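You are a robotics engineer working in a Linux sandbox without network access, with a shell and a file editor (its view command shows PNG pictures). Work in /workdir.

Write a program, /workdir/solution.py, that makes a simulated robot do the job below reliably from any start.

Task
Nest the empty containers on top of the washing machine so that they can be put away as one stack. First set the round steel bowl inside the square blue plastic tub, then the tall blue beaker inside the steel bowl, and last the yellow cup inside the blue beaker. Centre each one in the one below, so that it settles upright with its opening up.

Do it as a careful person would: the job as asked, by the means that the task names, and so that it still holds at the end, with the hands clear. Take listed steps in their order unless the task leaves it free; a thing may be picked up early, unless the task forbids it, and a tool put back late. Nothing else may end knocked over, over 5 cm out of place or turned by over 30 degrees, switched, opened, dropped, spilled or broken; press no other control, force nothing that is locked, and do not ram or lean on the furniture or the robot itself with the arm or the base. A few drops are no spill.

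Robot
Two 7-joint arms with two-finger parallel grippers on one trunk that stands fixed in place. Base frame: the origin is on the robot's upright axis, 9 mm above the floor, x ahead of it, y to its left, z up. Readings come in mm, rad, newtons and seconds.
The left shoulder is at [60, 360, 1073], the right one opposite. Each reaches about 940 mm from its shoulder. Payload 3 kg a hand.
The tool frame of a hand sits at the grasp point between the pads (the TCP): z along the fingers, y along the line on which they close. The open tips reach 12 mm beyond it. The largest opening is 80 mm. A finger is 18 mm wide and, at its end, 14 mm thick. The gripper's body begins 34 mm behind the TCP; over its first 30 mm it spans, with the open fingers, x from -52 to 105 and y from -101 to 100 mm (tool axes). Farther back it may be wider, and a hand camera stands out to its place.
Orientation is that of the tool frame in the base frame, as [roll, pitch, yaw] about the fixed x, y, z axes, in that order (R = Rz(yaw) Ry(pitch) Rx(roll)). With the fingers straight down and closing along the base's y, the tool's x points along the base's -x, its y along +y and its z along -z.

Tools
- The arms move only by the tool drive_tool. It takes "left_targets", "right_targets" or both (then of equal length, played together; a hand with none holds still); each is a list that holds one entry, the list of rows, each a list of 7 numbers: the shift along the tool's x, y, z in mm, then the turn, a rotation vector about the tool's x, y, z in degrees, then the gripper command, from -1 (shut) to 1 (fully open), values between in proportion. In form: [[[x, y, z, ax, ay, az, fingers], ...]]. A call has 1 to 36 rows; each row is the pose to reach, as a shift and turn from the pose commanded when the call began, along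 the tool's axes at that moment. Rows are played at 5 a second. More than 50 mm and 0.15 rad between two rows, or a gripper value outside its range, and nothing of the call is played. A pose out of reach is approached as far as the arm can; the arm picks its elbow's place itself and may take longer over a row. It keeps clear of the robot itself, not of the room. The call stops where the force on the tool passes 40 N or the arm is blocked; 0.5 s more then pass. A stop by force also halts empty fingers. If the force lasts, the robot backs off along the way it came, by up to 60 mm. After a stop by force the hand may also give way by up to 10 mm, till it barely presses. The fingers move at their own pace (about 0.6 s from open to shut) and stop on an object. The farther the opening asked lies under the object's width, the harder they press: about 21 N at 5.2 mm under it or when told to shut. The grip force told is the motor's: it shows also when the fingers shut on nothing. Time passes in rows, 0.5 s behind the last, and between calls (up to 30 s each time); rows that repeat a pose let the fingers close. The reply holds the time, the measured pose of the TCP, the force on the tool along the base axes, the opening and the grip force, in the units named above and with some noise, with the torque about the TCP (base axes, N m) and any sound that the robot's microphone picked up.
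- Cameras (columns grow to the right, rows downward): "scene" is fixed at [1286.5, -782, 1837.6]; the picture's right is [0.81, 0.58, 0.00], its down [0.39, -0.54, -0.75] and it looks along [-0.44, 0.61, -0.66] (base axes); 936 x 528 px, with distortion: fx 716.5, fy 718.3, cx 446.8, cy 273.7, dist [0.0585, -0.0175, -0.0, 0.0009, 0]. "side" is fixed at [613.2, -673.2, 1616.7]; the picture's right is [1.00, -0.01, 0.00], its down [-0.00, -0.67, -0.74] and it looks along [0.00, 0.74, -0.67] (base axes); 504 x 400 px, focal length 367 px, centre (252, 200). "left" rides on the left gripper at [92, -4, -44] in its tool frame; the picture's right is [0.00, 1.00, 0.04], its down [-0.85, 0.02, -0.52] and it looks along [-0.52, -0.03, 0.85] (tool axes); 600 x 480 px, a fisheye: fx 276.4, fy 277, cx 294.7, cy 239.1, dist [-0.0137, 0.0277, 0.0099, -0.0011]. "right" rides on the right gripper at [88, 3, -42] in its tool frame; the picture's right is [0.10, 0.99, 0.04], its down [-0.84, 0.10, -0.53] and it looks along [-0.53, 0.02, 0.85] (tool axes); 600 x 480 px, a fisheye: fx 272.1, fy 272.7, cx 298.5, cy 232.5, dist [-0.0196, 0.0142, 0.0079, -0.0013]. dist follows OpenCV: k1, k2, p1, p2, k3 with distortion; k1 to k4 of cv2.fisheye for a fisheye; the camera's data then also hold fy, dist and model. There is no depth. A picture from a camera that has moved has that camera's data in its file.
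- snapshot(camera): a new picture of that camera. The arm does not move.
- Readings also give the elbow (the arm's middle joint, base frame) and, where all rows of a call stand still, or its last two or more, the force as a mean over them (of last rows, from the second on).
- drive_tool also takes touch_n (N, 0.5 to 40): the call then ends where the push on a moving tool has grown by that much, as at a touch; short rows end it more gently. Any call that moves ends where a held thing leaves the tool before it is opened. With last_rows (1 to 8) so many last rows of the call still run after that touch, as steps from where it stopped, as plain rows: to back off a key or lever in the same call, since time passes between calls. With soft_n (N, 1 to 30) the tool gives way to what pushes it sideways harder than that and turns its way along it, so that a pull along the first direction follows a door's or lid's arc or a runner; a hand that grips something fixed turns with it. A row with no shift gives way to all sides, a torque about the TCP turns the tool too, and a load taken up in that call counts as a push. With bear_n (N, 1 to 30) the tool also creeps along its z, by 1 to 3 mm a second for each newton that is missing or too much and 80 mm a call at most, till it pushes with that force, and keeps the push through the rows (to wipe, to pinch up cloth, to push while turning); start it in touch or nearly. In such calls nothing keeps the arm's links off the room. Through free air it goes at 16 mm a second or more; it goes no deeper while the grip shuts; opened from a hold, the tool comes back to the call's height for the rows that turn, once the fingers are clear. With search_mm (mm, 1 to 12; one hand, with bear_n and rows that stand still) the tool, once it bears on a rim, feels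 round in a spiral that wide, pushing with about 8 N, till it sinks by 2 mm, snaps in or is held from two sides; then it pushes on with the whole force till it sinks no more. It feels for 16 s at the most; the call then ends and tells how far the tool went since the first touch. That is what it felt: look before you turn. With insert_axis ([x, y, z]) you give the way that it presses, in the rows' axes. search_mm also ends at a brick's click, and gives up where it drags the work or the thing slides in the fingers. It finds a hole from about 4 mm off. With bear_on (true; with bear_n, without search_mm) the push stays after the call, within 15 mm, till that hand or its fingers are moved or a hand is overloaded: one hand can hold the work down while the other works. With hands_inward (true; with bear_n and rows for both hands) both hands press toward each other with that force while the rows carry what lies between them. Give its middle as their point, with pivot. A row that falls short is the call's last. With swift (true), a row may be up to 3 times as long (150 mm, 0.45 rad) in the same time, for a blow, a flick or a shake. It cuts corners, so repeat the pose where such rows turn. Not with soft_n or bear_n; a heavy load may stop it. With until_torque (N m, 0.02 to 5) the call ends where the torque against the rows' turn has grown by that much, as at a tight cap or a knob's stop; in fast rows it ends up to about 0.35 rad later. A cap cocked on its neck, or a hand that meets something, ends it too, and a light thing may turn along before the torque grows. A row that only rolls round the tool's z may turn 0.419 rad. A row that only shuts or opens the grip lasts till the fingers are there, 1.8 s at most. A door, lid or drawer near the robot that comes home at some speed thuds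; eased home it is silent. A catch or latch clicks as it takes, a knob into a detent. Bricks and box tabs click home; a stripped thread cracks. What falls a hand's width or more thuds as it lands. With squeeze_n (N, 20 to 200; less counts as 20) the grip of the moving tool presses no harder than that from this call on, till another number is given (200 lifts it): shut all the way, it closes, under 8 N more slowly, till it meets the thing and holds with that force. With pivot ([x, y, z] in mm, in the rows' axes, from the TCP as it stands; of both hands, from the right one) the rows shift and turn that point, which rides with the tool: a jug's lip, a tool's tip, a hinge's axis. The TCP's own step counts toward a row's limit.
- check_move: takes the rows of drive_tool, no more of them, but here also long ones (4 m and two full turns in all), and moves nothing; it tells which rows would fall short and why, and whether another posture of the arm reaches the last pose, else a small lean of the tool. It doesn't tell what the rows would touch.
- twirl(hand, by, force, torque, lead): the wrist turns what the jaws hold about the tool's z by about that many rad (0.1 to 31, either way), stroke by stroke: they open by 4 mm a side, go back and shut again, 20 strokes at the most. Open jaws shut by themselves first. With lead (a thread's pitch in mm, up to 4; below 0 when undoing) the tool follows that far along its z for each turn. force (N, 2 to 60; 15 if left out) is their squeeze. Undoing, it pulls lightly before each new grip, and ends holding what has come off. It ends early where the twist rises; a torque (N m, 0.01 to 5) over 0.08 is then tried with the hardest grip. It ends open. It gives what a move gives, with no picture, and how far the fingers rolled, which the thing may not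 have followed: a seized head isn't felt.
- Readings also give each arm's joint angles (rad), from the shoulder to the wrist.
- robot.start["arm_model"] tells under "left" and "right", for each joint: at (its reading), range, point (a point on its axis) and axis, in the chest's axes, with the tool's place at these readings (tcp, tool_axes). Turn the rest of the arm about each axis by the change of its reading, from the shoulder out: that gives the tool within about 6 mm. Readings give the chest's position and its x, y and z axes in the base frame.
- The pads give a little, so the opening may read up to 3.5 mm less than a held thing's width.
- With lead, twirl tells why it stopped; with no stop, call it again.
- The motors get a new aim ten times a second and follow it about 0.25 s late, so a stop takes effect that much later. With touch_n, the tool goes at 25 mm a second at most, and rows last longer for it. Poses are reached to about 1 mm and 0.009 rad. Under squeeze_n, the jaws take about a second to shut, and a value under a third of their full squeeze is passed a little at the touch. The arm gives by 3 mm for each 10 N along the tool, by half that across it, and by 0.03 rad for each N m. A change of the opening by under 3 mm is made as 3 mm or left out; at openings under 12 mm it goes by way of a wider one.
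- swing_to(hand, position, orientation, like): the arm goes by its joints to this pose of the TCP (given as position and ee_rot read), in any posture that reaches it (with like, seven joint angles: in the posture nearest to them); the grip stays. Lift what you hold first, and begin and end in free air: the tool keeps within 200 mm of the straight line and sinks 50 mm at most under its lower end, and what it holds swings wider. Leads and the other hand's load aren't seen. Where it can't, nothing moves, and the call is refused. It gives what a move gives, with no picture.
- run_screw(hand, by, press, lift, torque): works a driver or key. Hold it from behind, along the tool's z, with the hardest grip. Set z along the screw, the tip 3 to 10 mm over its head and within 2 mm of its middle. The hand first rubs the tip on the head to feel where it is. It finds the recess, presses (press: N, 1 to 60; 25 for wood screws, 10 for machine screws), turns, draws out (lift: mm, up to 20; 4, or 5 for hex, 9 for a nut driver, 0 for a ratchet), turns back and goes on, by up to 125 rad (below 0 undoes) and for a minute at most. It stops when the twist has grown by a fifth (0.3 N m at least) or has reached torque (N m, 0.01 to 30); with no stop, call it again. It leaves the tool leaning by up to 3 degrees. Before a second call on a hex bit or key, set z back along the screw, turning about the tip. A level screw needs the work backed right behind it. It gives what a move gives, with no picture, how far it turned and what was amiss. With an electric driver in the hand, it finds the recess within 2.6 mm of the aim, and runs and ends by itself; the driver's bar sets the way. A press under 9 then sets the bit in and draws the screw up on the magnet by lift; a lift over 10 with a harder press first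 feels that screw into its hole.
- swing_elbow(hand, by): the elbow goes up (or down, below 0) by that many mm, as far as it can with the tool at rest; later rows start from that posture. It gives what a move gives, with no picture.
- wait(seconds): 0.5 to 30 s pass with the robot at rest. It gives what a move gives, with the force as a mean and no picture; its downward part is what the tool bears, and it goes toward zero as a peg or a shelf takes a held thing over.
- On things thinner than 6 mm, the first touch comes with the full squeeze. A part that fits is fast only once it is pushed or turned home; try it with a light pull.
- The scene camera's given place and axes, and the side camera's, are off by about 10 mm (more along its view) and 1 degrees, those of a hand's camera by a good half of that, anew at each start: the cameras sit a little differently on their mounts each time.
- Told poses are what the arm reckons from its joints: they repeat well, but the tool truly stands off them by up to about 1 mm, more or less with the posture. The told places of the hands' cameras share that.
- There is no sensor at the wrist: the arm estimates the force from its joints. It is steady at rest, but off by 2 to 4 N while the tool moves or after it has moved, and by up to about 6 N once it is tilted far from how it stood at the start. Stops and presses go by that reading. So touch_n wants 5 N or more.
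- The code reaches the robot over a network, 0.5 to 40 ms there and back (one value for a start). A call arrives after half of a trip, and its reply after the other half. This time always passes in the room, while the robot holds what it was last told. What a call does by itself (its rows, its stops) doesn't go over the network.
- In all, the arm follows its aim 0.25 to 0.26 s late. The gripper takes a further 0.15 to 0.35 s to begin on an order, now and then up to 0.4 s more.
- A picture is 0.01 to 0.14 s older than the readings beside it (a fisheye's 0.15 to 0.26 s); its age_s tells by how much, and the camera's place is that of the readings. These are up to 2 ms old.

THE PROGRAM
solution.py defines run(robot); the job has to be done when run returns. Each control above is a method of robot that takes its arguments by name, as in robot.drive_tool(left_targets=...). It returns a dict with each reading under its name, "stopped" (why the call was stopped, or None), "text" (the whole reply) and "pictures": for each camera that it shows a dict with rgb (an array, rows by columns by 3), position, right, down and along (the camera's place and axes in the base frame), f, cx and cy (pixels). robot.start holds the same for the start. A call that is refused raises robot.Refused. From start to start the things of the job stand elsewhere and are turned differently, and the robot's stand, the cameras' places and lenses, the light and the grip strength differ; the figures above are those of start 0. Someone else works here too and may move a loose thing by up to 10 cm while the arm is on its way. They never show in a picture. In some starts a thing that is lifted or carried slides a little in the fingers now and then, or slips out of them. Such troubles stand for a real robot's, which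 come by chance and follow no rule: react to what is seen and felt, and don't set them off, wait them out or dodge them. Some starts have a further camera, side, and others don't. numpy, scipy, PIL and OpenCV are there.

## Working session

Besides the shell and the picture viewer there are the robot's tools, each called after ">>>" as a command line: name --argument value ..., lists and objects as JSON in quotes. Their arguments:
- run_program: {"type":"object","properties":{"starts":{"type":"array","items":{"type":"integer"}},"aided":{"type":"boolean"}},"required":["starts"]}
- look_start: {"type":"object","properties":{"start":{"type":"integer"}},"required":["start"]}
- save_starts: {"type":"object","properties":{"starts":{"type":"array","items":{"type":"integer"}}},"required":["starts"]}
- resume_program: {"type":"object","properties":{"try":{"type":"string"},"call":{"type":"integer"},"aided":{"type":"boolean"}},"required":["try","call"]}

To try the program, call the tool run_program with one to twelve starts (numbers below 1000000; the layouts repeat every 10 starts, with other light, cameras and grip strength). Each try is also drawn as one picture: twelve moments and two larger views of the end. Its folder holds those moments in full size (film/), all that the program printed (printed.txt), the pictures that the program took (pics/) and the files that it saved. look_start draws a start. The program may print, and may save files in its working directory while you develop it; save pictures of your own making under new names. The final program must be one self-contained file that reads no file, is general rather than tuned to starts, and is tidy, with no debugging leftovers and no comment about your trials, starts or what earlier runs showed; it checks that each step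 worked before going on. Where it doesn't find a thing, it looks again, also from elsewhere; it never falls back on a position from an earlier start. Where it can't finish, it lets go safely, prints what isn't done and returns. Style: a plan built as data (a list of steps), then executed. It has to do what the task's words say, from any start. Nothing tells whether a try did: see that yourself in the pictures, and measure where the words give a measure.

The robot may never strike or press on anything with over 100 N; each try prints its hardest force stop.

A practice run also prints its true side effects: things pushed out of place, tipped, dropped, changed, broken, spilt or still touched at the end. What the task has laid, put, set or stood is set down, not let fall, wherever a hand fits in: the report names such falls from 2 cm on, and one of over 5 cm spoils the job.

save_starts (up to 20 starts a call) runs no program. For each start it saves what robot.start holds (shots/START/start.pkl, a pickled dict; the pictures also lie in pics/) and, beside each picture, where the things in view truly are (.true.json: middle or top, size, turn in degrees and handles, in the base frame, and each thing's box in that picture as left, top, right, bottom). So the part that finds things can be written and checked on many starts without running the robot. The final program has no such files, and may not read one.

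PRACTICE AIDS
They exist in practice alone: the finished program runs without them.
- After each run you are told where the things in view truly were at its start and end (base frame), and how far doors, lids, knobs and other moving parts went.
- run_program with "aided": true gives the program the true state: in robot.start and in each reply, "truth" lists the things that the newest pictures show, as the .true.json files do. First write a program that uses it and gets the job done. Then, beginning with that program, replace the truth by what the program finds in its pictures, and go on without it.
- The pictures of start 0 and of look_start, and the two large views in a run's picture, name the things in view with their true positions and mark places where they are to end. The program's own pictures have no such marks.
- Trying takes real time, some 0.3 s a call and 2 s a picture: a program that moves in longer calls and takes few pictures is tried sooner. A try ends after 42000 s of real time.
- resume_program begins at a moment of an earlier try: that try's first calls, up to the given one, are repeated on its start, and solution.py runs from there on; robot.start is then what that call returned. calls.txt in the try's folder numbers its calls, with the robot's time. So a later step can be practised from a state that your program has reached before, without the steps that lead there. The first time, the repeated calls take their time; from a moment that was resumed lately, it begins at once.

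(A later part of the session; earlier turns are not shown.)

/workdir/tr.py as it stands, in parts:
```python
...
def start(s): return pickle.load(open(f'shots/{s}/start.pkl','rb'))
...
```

View /workdir/pics/m_left.png

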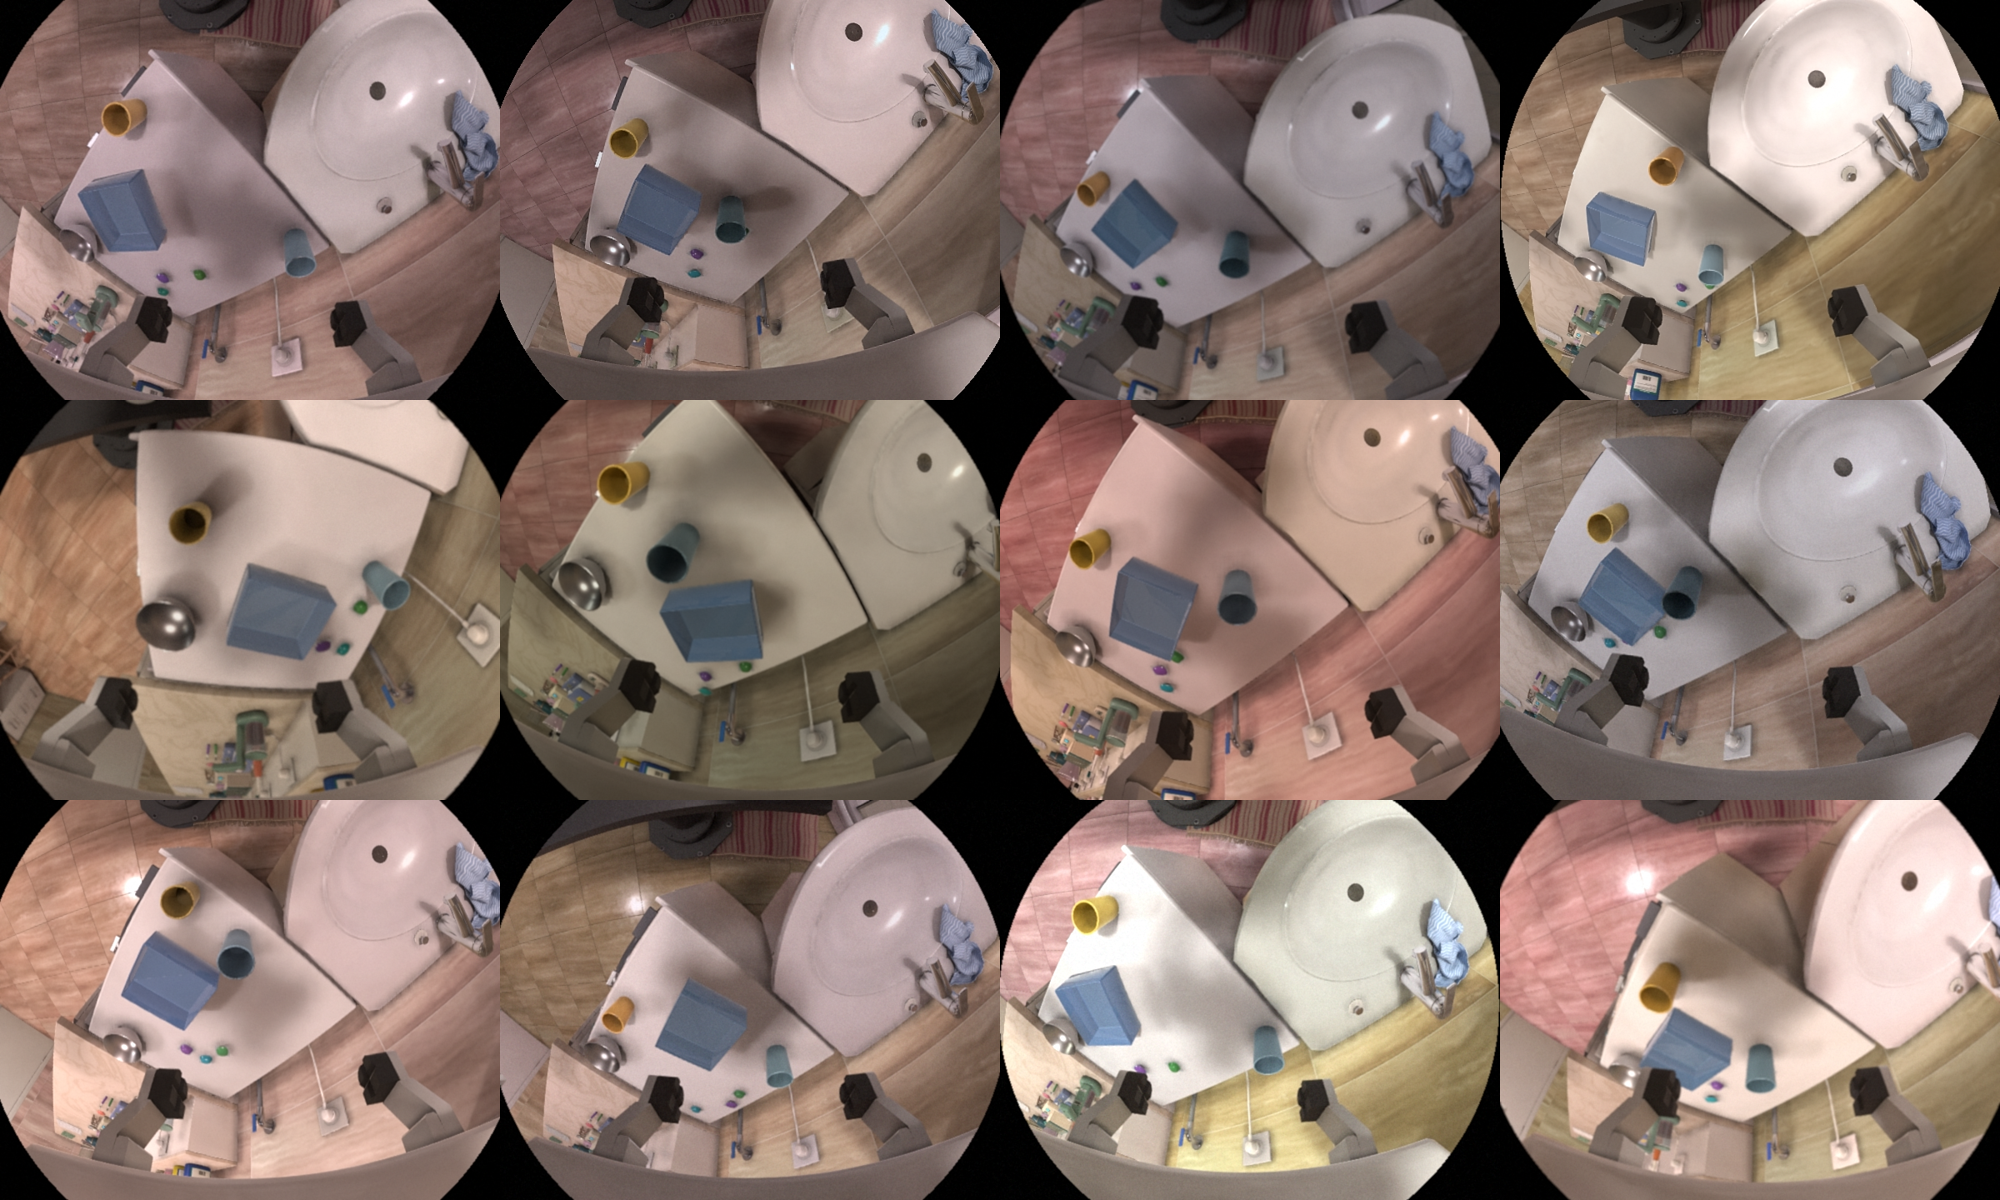

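```bash
cd /workdir; cat > lib0.py <<'E'
import numpy as np, pickle, time
from scipy.spatial.transform import Rotation as Rot, Slerp
NAMES={'steel bowl':'bowl','dryer water tank':'tub','tooth mug':'beaker','rinsing cup':'cup'}
SH={'left':np.array([60,360,1073.]),'right':np.array([60,-360,1073.])}
def toolR(az,pitch=0,roll=0):
    # az: direction opposite to tool x; pitch>0: fingers point along az
    return (Rot.from_euler('z',az,degrees=True)*Rot.from_euler('y',-pitch,degrees=True)*Rot.from_euler('x',roll,degrees=True)).as_matrix()@np.diag([-1.,1,-1])
class X:
    def __init__(s,robot):
        s.r=robot; s.last=robot.start; s.T={}; s.g={h:(1 if robot.start[h+'_gripper_width']>78 else -1) for h in SH}; s.n=0; s.up(robot.start)
    def up(s,r):
        if 'left_position' in r: s.last=r
        t=r.get('truth')
        if t:
            if isinstance(t,dict): t=t['things']
            for a in t:
                if a['name'] in NAMES and 'centre' in a: s.T[NAMES[a['name']]]=a
        return r
    def pose(s,h): return np.array(s.last[h+'_position']),Rot.from_euler('xyz',s.last[h+'_ee_rot']).as_matrix()
    def go(s,h,p=None,R=None,g=None,step=40,hold=0,**kw):
        p0,R0=s.pose(h)
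        if p is None:p=p0
        if R is None:R=R0
        if g is not None: s.g[h]=g
        d=R0.T@(np.array(p)-p0); w=Rot.from_matrix(R0.T@R).as_rotvec()
        n=max(1,int(np.ceil(max(np.linalg.norm(d)/step,np.linalg.norm(w)/.13))))
        n=min(n,36-hold)
        rows=[[*(d*k/n),*np.degrees(w*k/n),s.g[h]] for k in range(1,n+1)]
        rows+=rows[-1:]*hold
        rows=[[float(v) for v in r] for r in rows]
        r=s.up(s.r.drive_tool(**{h+'_targets':[rows]},**kw))
        p1,R1=s.pose(h)
        print(h,'t',r['t'],'at',p1,'err',np.round(p1-p,1),np.round(np.degrees(Rot.from_matrix(R.T@R1).as_rotvec()),2),'w',r[h+'_gripper_width'],r[h+'_finger_force'],'F',r[h+'_force'],r['stopped'],list(r.get('pictures',{})))
        return r
    def snap(s,c,tag=''):
        r=s.up(s.r.snapshot(camera=c)); s.n+=1
        pickle.dump({'cam':c,'pic':r['pictures'][c],'read':{k:v for k,v in s.last.items() if k!='pictures'},'T':dict(s.T),'tag':tag},open(f'v{s.n:02d}.pkl','wb'))
        return r
    def show(s,*k):
        for a in k:
            t=s.T[a]; print('   ',a,t['centre'],'yaw',t['yaw'],'tilt',t['tilt'],t['foot_top_z'])
E
cat lib0.py - > solution.py <<'E'
def run(robot):
    x=X(robot)
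    print([m for m in dir(robot) if not m.startswith('_')])
    x.show(*x.T)
    def view(h,k,az,pitch,dist):
        c=np.array(x.T[k]['centre']); R=toolR(az,pitch)
        p=c-R@(np.array([90,0,-43])+dist*np.array([-.52,0,.85]))
        r=x.go(h,p,R,hold=1); s=x.snap(h,k); return r,s
    r,s=view('right','bowl',10,0,210); print(r['text']); print(s['text']); print(s.keys())
    view('right','bowl',10,25,230)
    view('right','bowl',20,42,260)
    x.go('right',x.pose('right')[0]+[0,0,150])
    view('right','tub',25,0,260)
    view('right','tub',25,-20,260)
    print(robot.check_move(right_targets=[[[-100,0,0,0,0,0,1],[-300,0,0,0,0,0,1]]]))
    print(robot.check_move(right_targets=[[[100,0,0,0,0,0,1]]]))
    x.go('right',[500,-300,1200],toolR(0))
    view('left','beaker',0,0,200)
    view('left','beaker',0,30,220)
    x.go('left',x.pose('left')[0]+[0,0,150])
    view('left','cup',-30,0,180)
    view('left','cup',-30,30,200)
    x.go('left',[550,150,1150],toolR(0))
    x.go('right',[550,-120,1100],toolR(90,55)); x.snap('right')
    x.go('left',[550,150,1150],toolR(-90)); x.snap('right')
    x.go('left',g=-1); x.snap('right'); x.snap('left')
E
```

```text
(no output)
```

>>> run_program --starts '[6]' --aided true

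```text
start 6: the program ran to its end; ended at 32 s after 31 calls; force stops 0; side effects: none; picture: runs/002_start6/film.png
truly, at the start (base frame, mm): steel bowl middle [836.0, -156.0, 878.0], turned -165.0 degrees; dryer cup top [747.0, 110.0, 854.0], turned -121.0 degrees; tooth mug middle [717.0, 295.0, 897.0], turned -148.0 degrees; soda bowl top [836.0, -156.0, 854.0], turned -165.0 degrees; rinsing cup middle [591.0, 22.0, 887.0], turned -132.0 degrees; tooth mug top [717.0, 295.0, 855.0], turned -148.0 degrees; washing machine programme dial middle [564.0, -85.0, 762.0], turned to -0.0 degrees (shut 0.0, open 240.0); washing machine start button middle [741.0, -269.0, 748.0], slid to -0.0 (shut 0.0, open 3.0); washing machine plug middle [973.0, 430.0, 1060.0], turned -47.0 degrees; dryer water tank middle [747.0, 110.0, 885.0], turned -121.0 degrees
truly, at the end (base frame, mm): steel bowl middle [836.0, -156.0, 878.0], turned -165.0 degrees; dryer cup top [747.0, 110.0, 854.0], turned -121.0 degrees; tooth mug middle [717.0, 295.0, 897.0], turned -148.0 degrees; soda bowl top [836.0, -156.0, 854.0], turned -165.0 degrees; rinsing cup middle [591.0, 22.0, 887.0], turned -132.0 degrees; tooth mug top [717.0, 295.0, 855.0], turned -148.0 degrees; washing machine programme dial middle [564.0, -85.0, 762.0], turned to -0.0 degrees (shut 0.0, open 240.0); dryer water tank middle [747.0, 110.0, 885.0], turned -121.0 degrees; washing machine detergent drawer middle [489.0, 104.0, 739.0], slid to 0.0 (shut 0.0, open 240.0); washing machine start button middle [741.0, -269.0, 748.0], slid to -0.0 (shut 0.0, open 3.0)
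truly, parts that move: washing machine programme dial turns from 0 (shut) to 240 (open) degrees: -0 at the start, -0 to -0 on the way, -0 at the end; washing machine start button slides from 0 (shut) to 3 (open) mm: -0 at the start, -0 to -0 on the way, -0 at the end; sensor soap dispenser power button slides from 0 (shut) to 3 (open) mm: -0 at the start, -0 to -0 on the way, -0 at the end; washing machine detergent drawer slides from 0 (shut) to 240 (open) mm: 0 at the start, 0 to 0 on the way, 0 at the end
 0.112]
right_elbow: [355.2, -287.1, 1193.0]
right joints allow a turn about the tool's z of: [2.094, -3.84]
chest position: [0.1, -0.1, 1073.2]
chest axes: [[1.0, 0.0, 0.0], [0.0, 1.0, 0.0], [0.0, 0.0, 1.0]]
taken
dict_keys(['stopped', 'text', 'taken', 'truth', 'pictures'])
right t 3.7 at [ 746.6 -172.5 1004.2] err [ 0.5 -0.7  0.5] [ 0.11 -0.21 -0.21] w 80.0 0.1 F [-2.4, -1.1, -0.5] None []
right t 5.0 at [ 691.7 -207.9  979.9] err [-0.8  0.3 -0.1] [-0.34 -0.11 -0.02] w 80.0 0.0 F [-2.5, -1.5, 0.8] None []
right t 6.4 at [ 693.  -207.9 1130.8] err [1.3 0.  0.9] [0.02 0.23 0.09] w 80.0 0.1 F [-2.4, -1.1, -0.1] None []
right t 8.9 at [ 704.7   84.6 1062.5] err [-1.3 -6.3 -0.5] [ 0.09 -0.92 -0.01] w 80.0 0.1 F [-0.7, -0.5, 1.8] None []
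right t 9.6 at [ 705.1   83.5 1063. ] err [-58.6 -34.3  -4.7] [  0.19 -20.92   0.14] w 80.0 0.2 F [-2.3, -0.8, 1.7] None []
{'stopped': None, 'text': 'right hand would fall short: row 1, 2 (row 1: the arm is stretched; short by 100.0 mm and 0.0 rad; no clear posture reaches the last pose from here)', 'right hand would fall short': 'row 1, 2 (row 1: the arm is stretched; short by 100.0 mm and 0.0 rad; no clear posture reaches the last pose from here)', 'truth': [], 'pictures': {}}
{'stopped': None, 'text': 'every row is in reach', 'every row is in reach': '', 'truth': [], 'pictures': {}}
right t 13.2 at [ 498.6 -300.1 1200.1] err [-1.4 -0.1  0.1] [-0.32  0.11  0.21] w 80.0 0.1 F [-1.2, -1.9, -0.4] None []
left t 15.1 at [ 703.   294.8 1023.9] err [ 0.  -0.2 -0.1] [-0.03 -0.    0.09] w 80.0 0.0 F [-1.1, -0.6, 0.1] None []
left t 16.9 at [ 623.7  294.9 1009.6] err [-0.2 -0.1  0.1] [-0.14 -0.02 -0.18] w 80.0 0.1 F [-0.5, -0.4, 0.3] None []
left t 18.3 at [ 624.   295.4 1159.1] err [ 0.3  0.5 -0.5] [ 0.07  0.23 -0.  ] w 80.0 0.0 F [-2.3, -1.7, -3.9] None []
left t 20.7 at [588.7  23.9 997.2] err [0.8 0.1 0.2] [-0.09 -0.4  -0.  ] w 80.0 0.0 F [-2.0, -0.8, 1.2] None []
left t 22.3 at [524.6  60.1 990. ] err [-0.9  0.3  0. ] [ 0.03 -0.02 -0.  ] w 80.0 0.2 F [-2.6, 0.6, -1.6] None []
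left t 24.1 at [ 550.4  149.3 1150.9] err [ 0.4 -0.7  0.9] [-0.09  0.17  0.09] w 80.0 0.0 F [-3.3, 1.1, -0.4] None []
right t 27.4 at [ 549.4 -120.3 1099.7] err [-0.6 -0.3 -0.3] [-0.19  0.28 -0.36] w 80.0 0.1 F [-1.2, -1.6, -0.8] None []
left t 30.6 at [ 550.6  150.1 1149.7] err [ 0.6  0.1 -0.3] [ 0.09  0.17 -0.24] w 80.0 0.0 F [-2.1, 0.6, 0.7] None []
left t 32.1 at [ 550.7  150.2 1149.7] err [0.1 0.1 0. ] [0. 0. 0.] w 0.0 28.9 F [-2.0, 0.5, 0.7] None []
```

```bash
cd /workdir; ls runs/002_start6 runs/002_start6/pics; head -40 runs/002_start6/printed.txt | cut -c1-250
cat > mont.py <<'E'
import sys,glob
from PIL import Image
out=sys.argv[1]; n=int(sys.argv[2]); sc=float(sys.argv[3]); fs=sys.argv[4:]
ims=[Image.open(f).convert('RGB') for f in fs]
w=int(max(i.width for i in ims)*sc);h=int(max(i.height for i in ims)*sc)
M=Image.new('RGB',(w*n,h*((len(ims)+n-1)//n)))
for s,i in enumerate(ims): M.paste(i.resize((int(i.width*sc),int(i.height*sc)),Image.LANCZOS),((s%n)*w,(s//n)*h))
M.save(out)
E
python3 mont.py pics/a.png 3 1 $(ls runs/002_start6/pics/*.png | grep -v 000_ | head -12)
```

```text
runs/002_start6:
calls.txt
film
film.png
pics
printed.txt
solution.py
v01.pkl
v02.pkl
v03.pkl
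v04.pkl
v05.pkl
v06.pkl
v07.pkl
v08.pkl
v09.pkl
v10.pkl
v11.pkl
v12.pkl
v13.pkl

runs/002_start6/pics:
000_left.json
000_left.png
000_right.json
000_right.png
000_scene.json
000_scene.png
000_side.json
000_side.png
002_right.json
002_right.png
004_right.json
004_right.png
007_right.json
007_right.png
010_right.json
010_right.png
012_right.json
012_right.png
018_left.json
018_left.png
020_left.json
020_left.png
024_left.json
024_left.png
026_left.json
026_left.png
030_right.json
030_right.png
033_right.json
033_right.png
035_right.json
035_right.png
036_left.json
036_left.png
['Refused', 'start']
    bowl [836.0, -156.0, 878.0] yaw -165.0 tilt 0 [850.0, 906.0]
    beaker [717.0, 295.0, 897.0] yaw -148.0 tilt 0 [850.0, 945.0]
    cup [591.0, 22.0, 887.0] yaw -132.0 tilt 0 [850.0, 925.0]
    tub [747.0, 110.0, 885.0] yaw -121.0 tilt 0 [850.0, 920.0]
right t 2.1 at [ 817.  -158.8 1012.8] err [-0.1  0.5 -0.7] [0.02 0.   0.11] w 80.0 0.0 F [-2.5, -0.3, 0.5] None []
t: 2.1
left_position: [588.5, 332.3, 1229.9]
left_ee_rot: [3.141, 0.0, 3.142]
left_force: [-3.6, 0.6, 1.0]
left_torque: [-0.07, -0.45, -0.13]
left_gripper_width: 80.0
left_finger_force: 0.0
left_joint angles: [-0.003, -0.099, 0.052, 1.777, 0.005, 1.464, 0.047]
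left_elbow: [111.0, 356.0, 1396.1]
right_position: [817.0, -158.8, 1012.8]
right_ee_rot: [3.142, 0.0, -2.969]
right_force: [-2.5, -0.3, 0.5]
right_torque: [-0.02, -0.35, -0.03]
right_gripper_width: 80.0
right_finger_force: 0.0
right_joint angles: [0.216, 0.939, 0.094, 0.777, -0.077, 1.428, 0.112]
right_elbow: [355.2, -287.1, 1193.0]
right joints allow a turn about the tool's z of: [2.094, -3.84]
chest position: [0.1, -0.1, 1073.2]
chest axes: [[1.0, 0.0, 0.0], [0.0, 1.0, 0.0], [0.0, 0.0, 1.0]]
taken
dict_keys(['stopped', 'text', 'taken', 'truth', 'pictures'])
right t 3.7 at [ 746.6 -172.5 1004.2] err [ 0.5 -0.7  0.5] [ 0.11 -0.21 -0.21] w 80.0 0.1 F [-2.4, -1.1, -0.5] None []
right t 5.0 at [ 691.7 -207.9  979.9] err [-0.8  0.3 -0.1] [-0.34 -0.11 -0.02] w 80.0 0.0 F [-2.5, -1.5, 0.8] None []
right t 6.4 at [ 693.  -207.9 1130.8] err [1.3 0.  0.9] [0.02 0.23 0.09] w 80.0 0.1 F [-2.4, -1.1, -0.1] None []
right t 8.9 at [ 704.7   84.6 1062.5] err [-1.3 -6.3 -0.5] [ 0.09 -0.92 -0.01] w 80.0 0.1 F [-0.7, -0.5, 1.8] None []
right t 9.6 at [ 705.1   83.5 1063. ] err [-58.6 -34.3  -4.7] [  0.19 -20.92   0.14] w 80.0 0.2 F [-2.3, -0.8, 1.7] None []
{'stopped': None, 'text': 'right hand would fall short: row 1, 2 (row 1: the arm is stretched; short by 100.0 mm and 0.0 rad; no clear posture reaches the last pose from here)', 'right hand would fall short': 'row 1, 2 (row 1: the arm is stretched; s
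{'stopped': None, 'text': 'every row is in reach', 'every row is in reach': '', 'truth': [], 'pictures': {}}
right t 13.2 at [ 498.6 -300.1 1200.1] err [-1.4 -0.1  0.1] [-0.32  0.11  0.21] w 80.0 0.1 F [-1.2, -1.9, -0.4] None []
left t 15.1 at [ 703.   294.8 1023.9] err [ 0.  -0.2 -0.1] [-0.03 -0.    0.09] w 80.0 0.0 F [-1.1, -0.6, 0.1] None []
left t 16.9 at [ 623.7  294.9 1009.6] err [-0.2 -0.1  0.1] [-0.14 -0.02 -0.18] w 80.0 0.1 F [-0.5, -0.4, 0.3] None []
left t 18.3 at [ 624.   295.4 1159.1] err [ 0.3  0.5 -0.5] [ 0.07  0.23 -0.  ] w 80.0 0.0 F [-2.3, -1.7, -3.9] None []
left t 20.7 at [588.7  23.9 997.2] err [0.8 0.1 0.2] [-0.09 -0.4  -0.  ] w 80.0 0.0 F [-2.0, -0.8, 1.2] None []
```

View /workdir/pics/a.png

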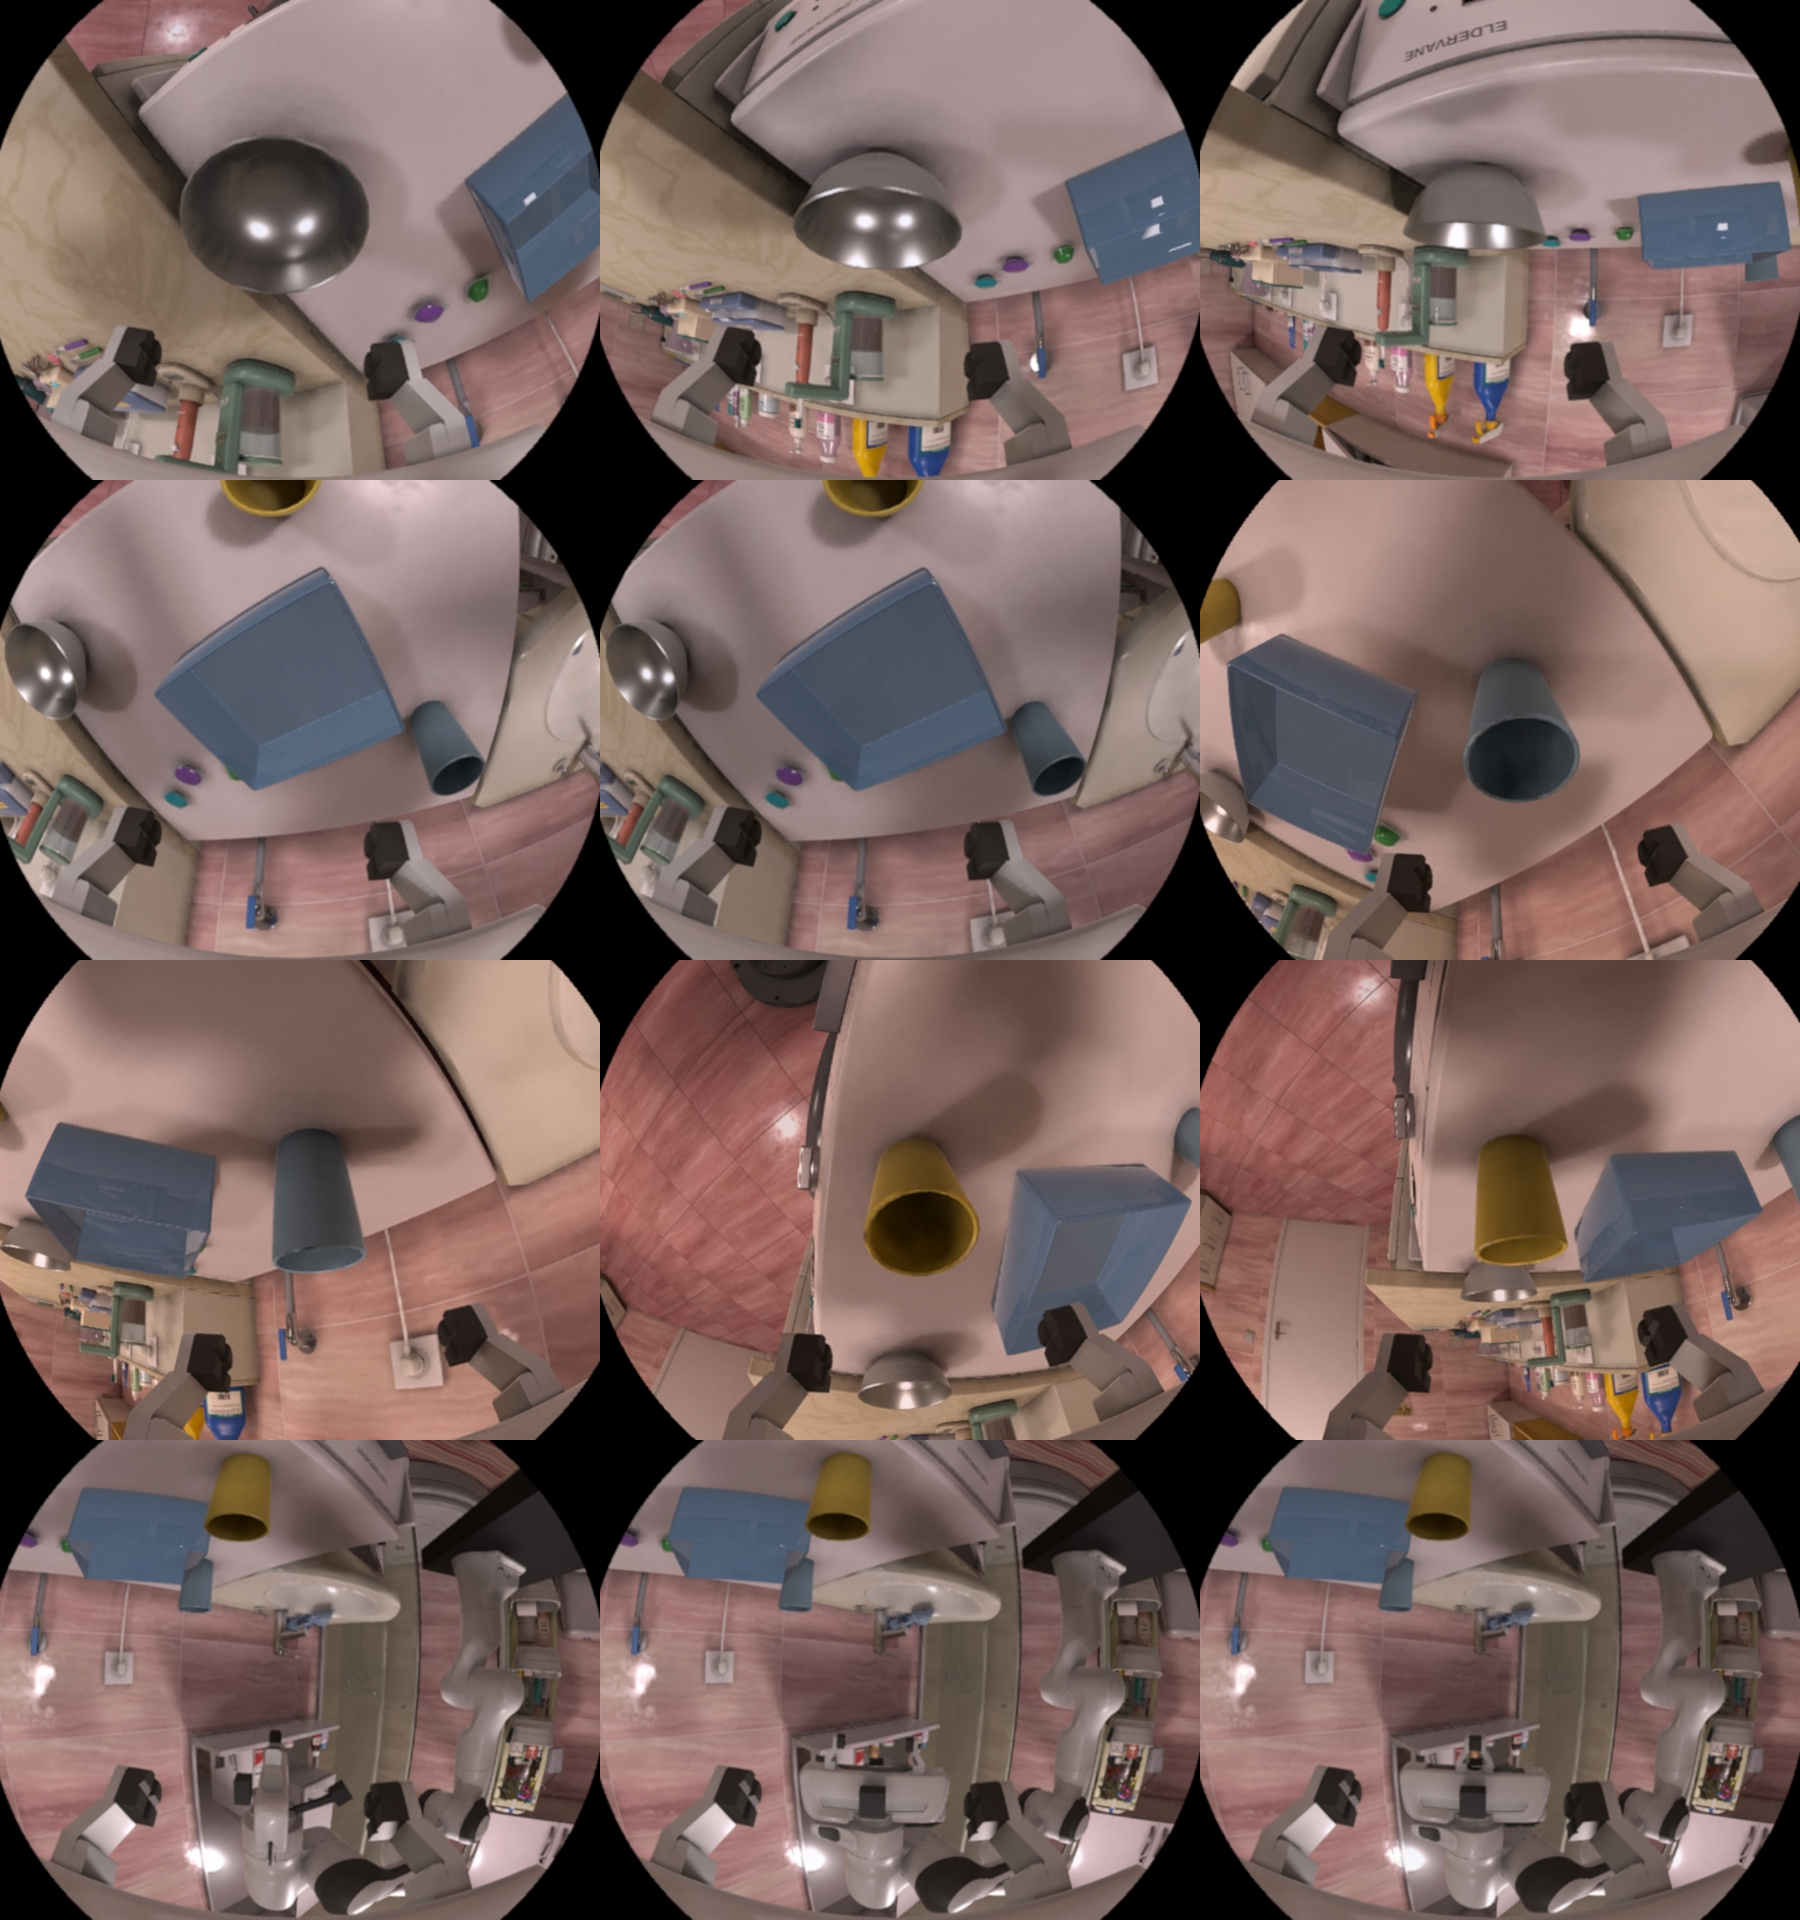

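```bash
cd /workdir; cat > cam0.py <<'E'
import numpy as np, cv2
def proj(p,P):
    Rm=np.array([p['right'],p['down'],p['along']]); q=(np.asarray(P,float)-p['position'])@Rm.T
    x,y,z=q[...,0],q[...,1],q[...,2]; d=p.get('dist'); fy=p.get('fy',p['f'])
    if p.get('model')=='fisheye':
        r=np.hypot(x,y)+1e-9; t=np.arctan2(r,z); t2=t*t
        s=t*(1+t2*(d[0]+t2*(d[1]+t2*(d[2]+t2*d[3]))))/r; u,v=x*s,y*s
    else:
        u,v=x/z,y/z
        if d is not None:
            r2=u*u+v*v; k=1+r2*(d[0]+r2*(d[1]+r2*d[4]))
            u,v=u*k+2*d[2]*u*v+d[3]*(r2+2*u*u),v*k+d[2]*(r2+2*v*v)+2*d[3]*u*v
    return np.stack([u*p['f']+p['cx'],v*fy+p['cy']],-1)
def plane(p,o,ex,ey,w,h,s):
    a,b=np.meshgrid((np.arange(w)-w/2)/s,(np.arange(h)-h/2)/s)
    uv=proj(p,o+a[...,None]*ex+b[...,None]*ey).astype('f4')
    im=cv2.remap(p['rgb'],uv[...,0],uv[...,1],cv2.INTER_CUBIC)
    return im
def grid(im,s):
    im=np.clip(255*(im/255.)**.7,0,255).astype('u1'); h,w=im.shape[:2]; o=im.copy()
    for k in range(-20,21):
        c=(255,0,0) if k%5==0 else (0,255,0)
        cv2.line(o,(int(w/2+k*10*s),0),(int(w/2+k*10*s),h),c); cv2.line(o,(0,int(h/2+k*10*s)),(w,int(h/2+k*10*s)),c)
    return cv2.addWeighted(im,.7,o,.3,0)
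E
python3 -c "
from cam0 import *
import pickle
from PIL import Image
L=[]
for n,k in ((3,'bowl'),(7,'beaker'),(9,'cup'),(10,None),(11,None),(12,None)):
    v=pickle.load(open(f'runs/002_start6/v{n:02d}.pkl','rb')); p=v['pic']
    c=np.array(v['T'][k]['centre']) if k else np.array(v['read']['left_position'])+[0,0,50]
    d=c-p['position']; ex=np.array([d[1],-d[0],0]); ex/=np.linalg.norm(ex)
    s=6 if k else 3.5
    L.append(grid(plane(p,c,ex,np.array([0,0,-1.]),900,640,s),s))
Image.fromarray(np.vstack([np.hstack(L[i:i+2]) for i in (0,2,4)])).save('pics/a.png')
"
```

```text
(no output)
```

View /workdir/pics/a.png

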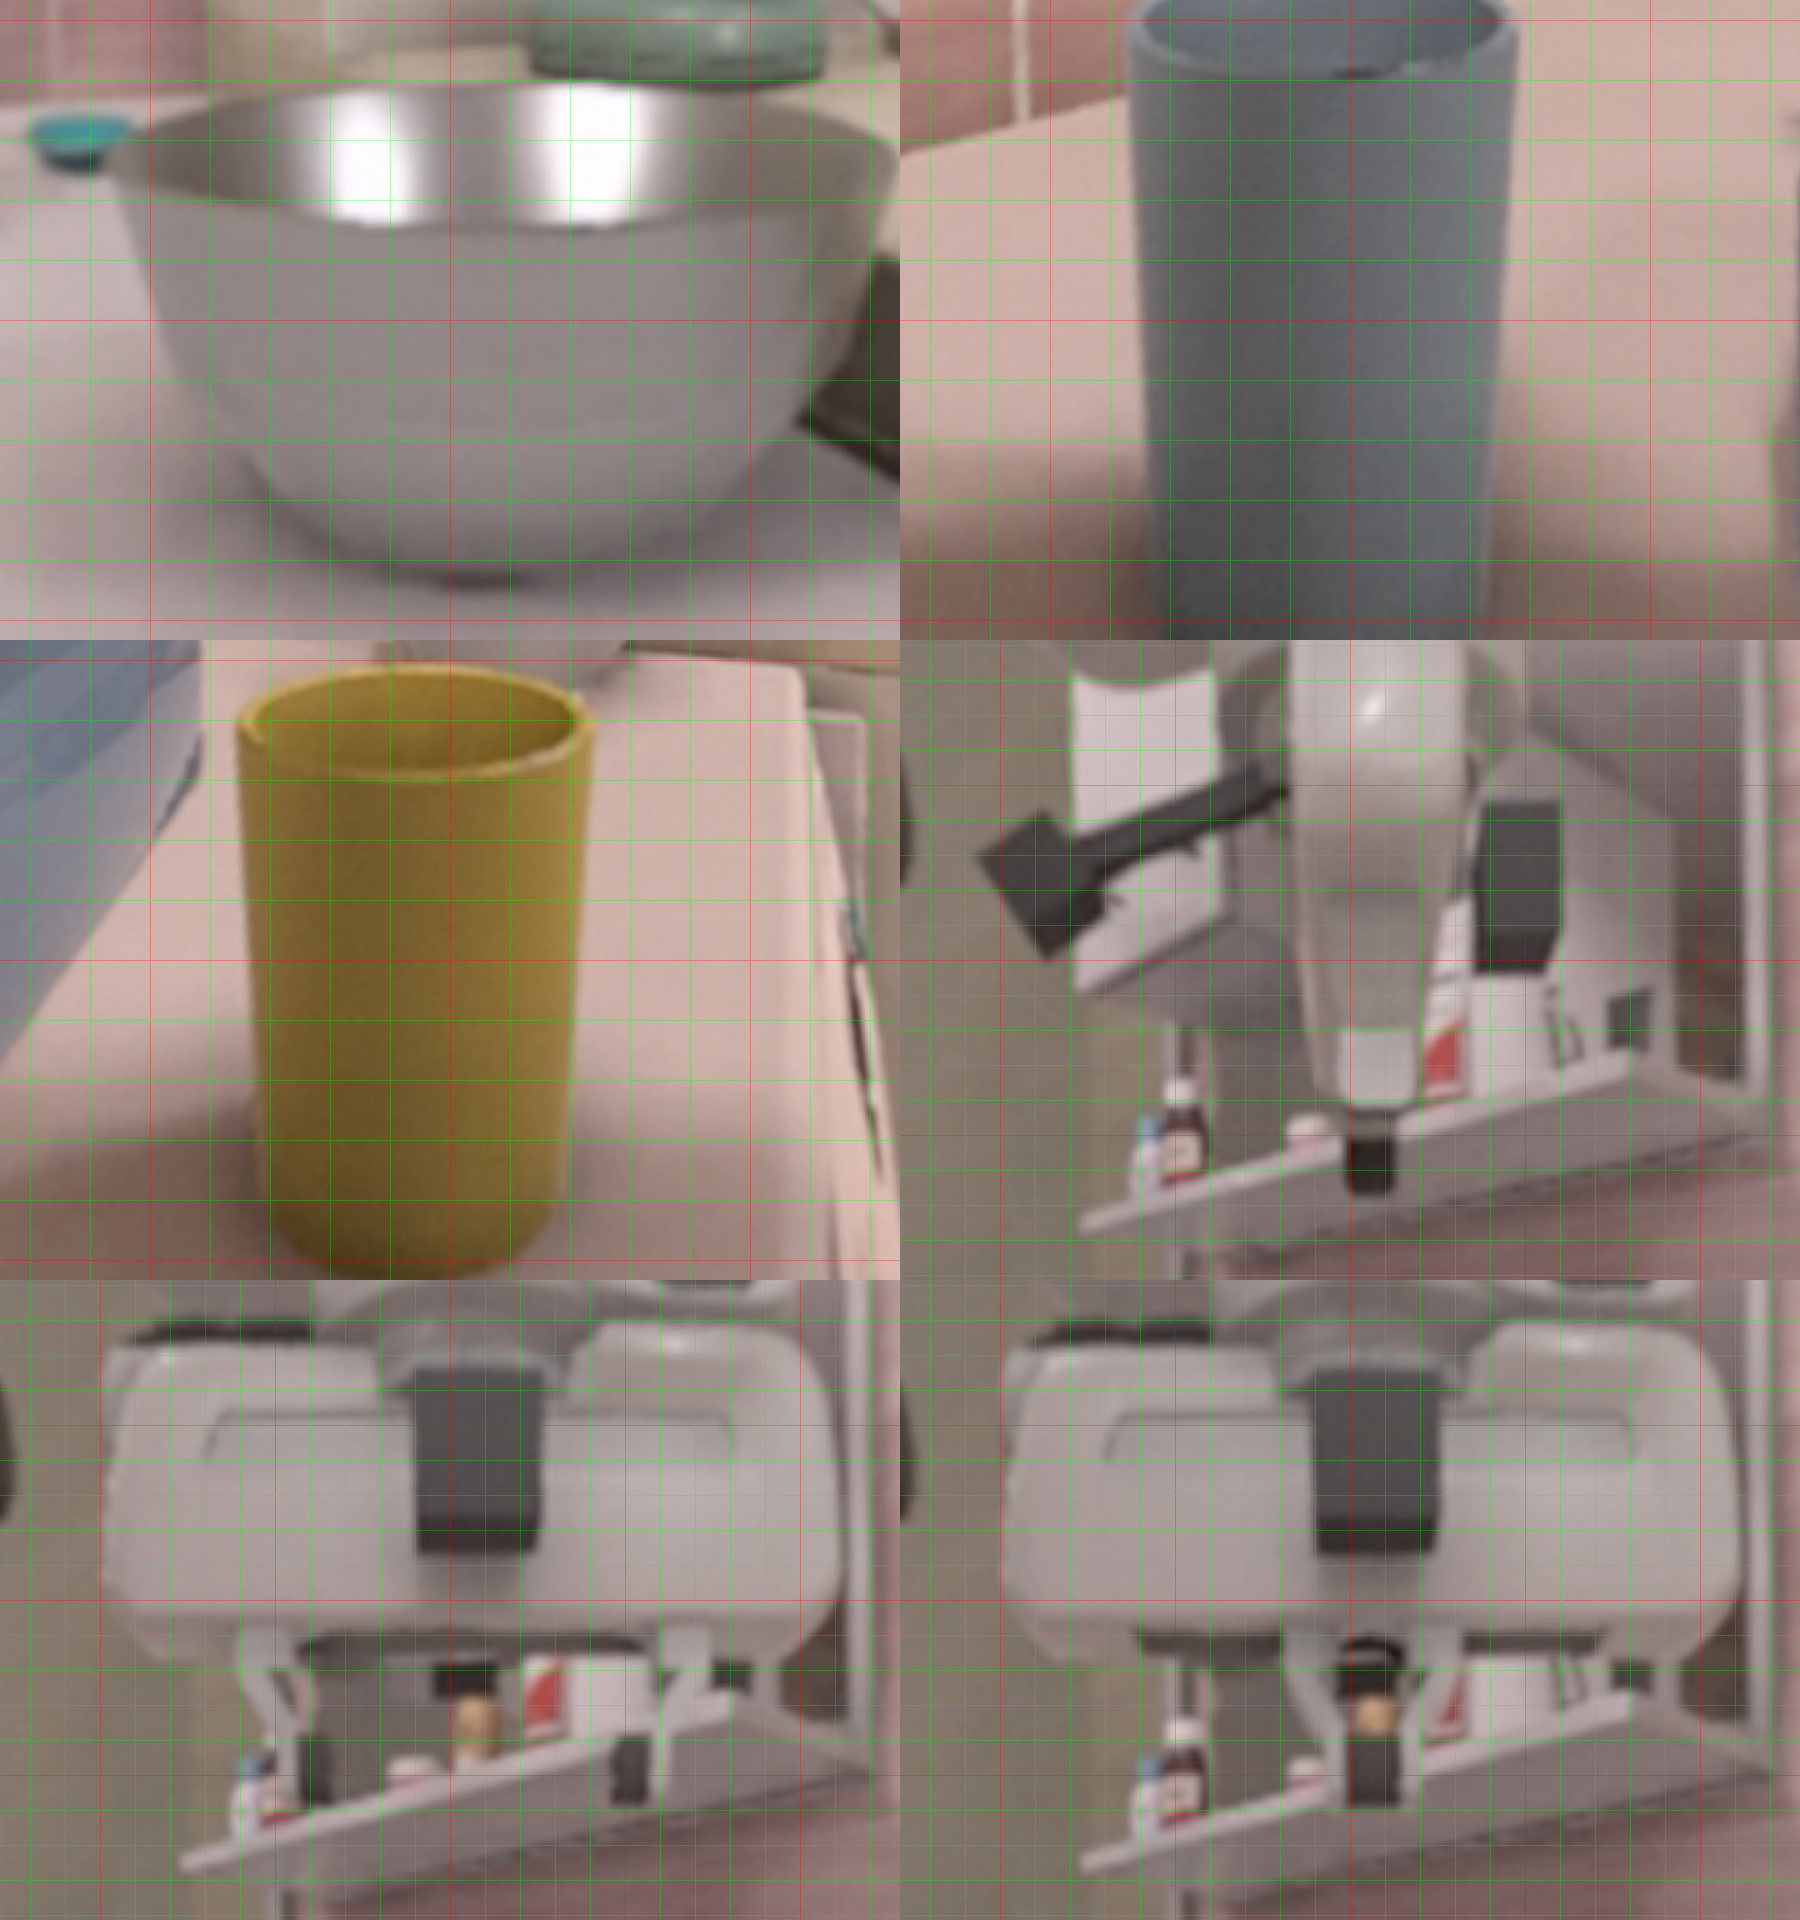

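```bash
cd /workdir; cat > exp1.py <<'E'
def u(a): return np.array([np.cos(np.radians(a)),np.sin(np.radians(a)),0])
def G(w): return w/40-1
Z=np.array([0,0,1.])
def top(x,k): t=x.T[k]; return np.array([*t['centre'][:2],t['foot_top_z'][1]])
def bowl(x):
    h='right'; phi=195; R=toolR(phi-90,0,-16); print(R[:,2])
    z0=x.T['bowl']['foot_top_z'][0]
    p=top(x,'bowl')+u(phi)*59-Z*7
    x.go(h,p+Z*70,R,G(36)); x.snap(h,'pre')
    x.go(h,p,R,step=15,hold=1)
    x.go(h,g=-1,hold=1); x.snap(h); x.show('bowl')
    x.go(h,p+Z*90,R,step=20); x.snap(h); x.show('bowl')
    phi=190; R=toolR(phi-90,0,-16)
    q=top(x,'tub')+u(phi)*59; q[2]=p[2]+4
    x.go(h,q+Z*86,R,step=25); x.snap(h); x.show('bowl','tub')
    x.go(h,q+Z*10,R,step=15)
    x.go(h,q-Z*6,R,step=2,touch_n=5); x.snap(h); x.show('bowl','tub')
    x.go(h,g=G(18),hold=1); x.snap(h); x.show('bowl','tub')
    x.go(h,x.pose(h)[0]-R[:,2]*80,R); x.snap(h); x.show('bowl','tub')
    x.go(h,[520,-280,1150],toolR(0))
def beaker(x):
    h='left'; R=toolR(-30,0)
    p=top(x,'beaker')-Z*16
    x.go(h,p+Z*70,R,1); x.snap(h,'pre')
    x.go(h,p,R,step=15,hold=1)
    x.go(h,g=-1,hold=1); x.snap(h); x.show('beaker')
    x.go(h,p+Z*90,R,step=20); x.snap(h); x.show('beaker')
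    q=top(x,'bowl'); q[2]=p[2]+8
    x.go(h,q+Z*82,R,step=25); x.snap(h); x.show('beaker','bowl')
    x.go(h,q+Z*10,R,step=15)
    x.go(h,q-Z*6,R,step=2,touch_n=5); x.snap(h); x.show('beaker','bowl')
    x.go(h,g=1,hold=1)
    x.go(h,x.pose(h)[0]+Z*80,R); x.snap(h); x.show('beaker','bowl')
def cup(x):
    h='left'; R=toolR(-30,0)
    p=top(x,'cup')-Z*8
    x.go(h,p+Z*110,R,-1); x.snap(h,'pre')
    x.go(h,p,R,step=15,hold=1)
    x.go(h,g=G(32),hold=2); x.snap(h); x.show('cup')
    x.go(h,p+Z*125,R,step=20); x.snap(h); x.show('cup')
    q=top(x,'beaker')+Z*(75-8)
    x.go(h,q+Z*22,R,step=25,hold=1); x.snap(h); x.show('beaker','cup')
    x.go(h,q-Z*90,R,step=4,touch_n=5); x.snap(h); x.show('beaker','cup')
    print(x.r.wait(seconds=1)['left_force'])
    x.go(h,g=-1,hold=1); x.snap(h); x.show('beaker','cup')
    x.go(h,x.pose(h)[0]+Z*100,R); x.snap(h); x.show('beaker','cup','bowl','tub')
E
cat lib0.py exp1.py - > solution.py <<'E'
def run(robot):
    x=X(robot); bowl(x); beaker(x); cup(x)
E
```

```text
(no output)
```

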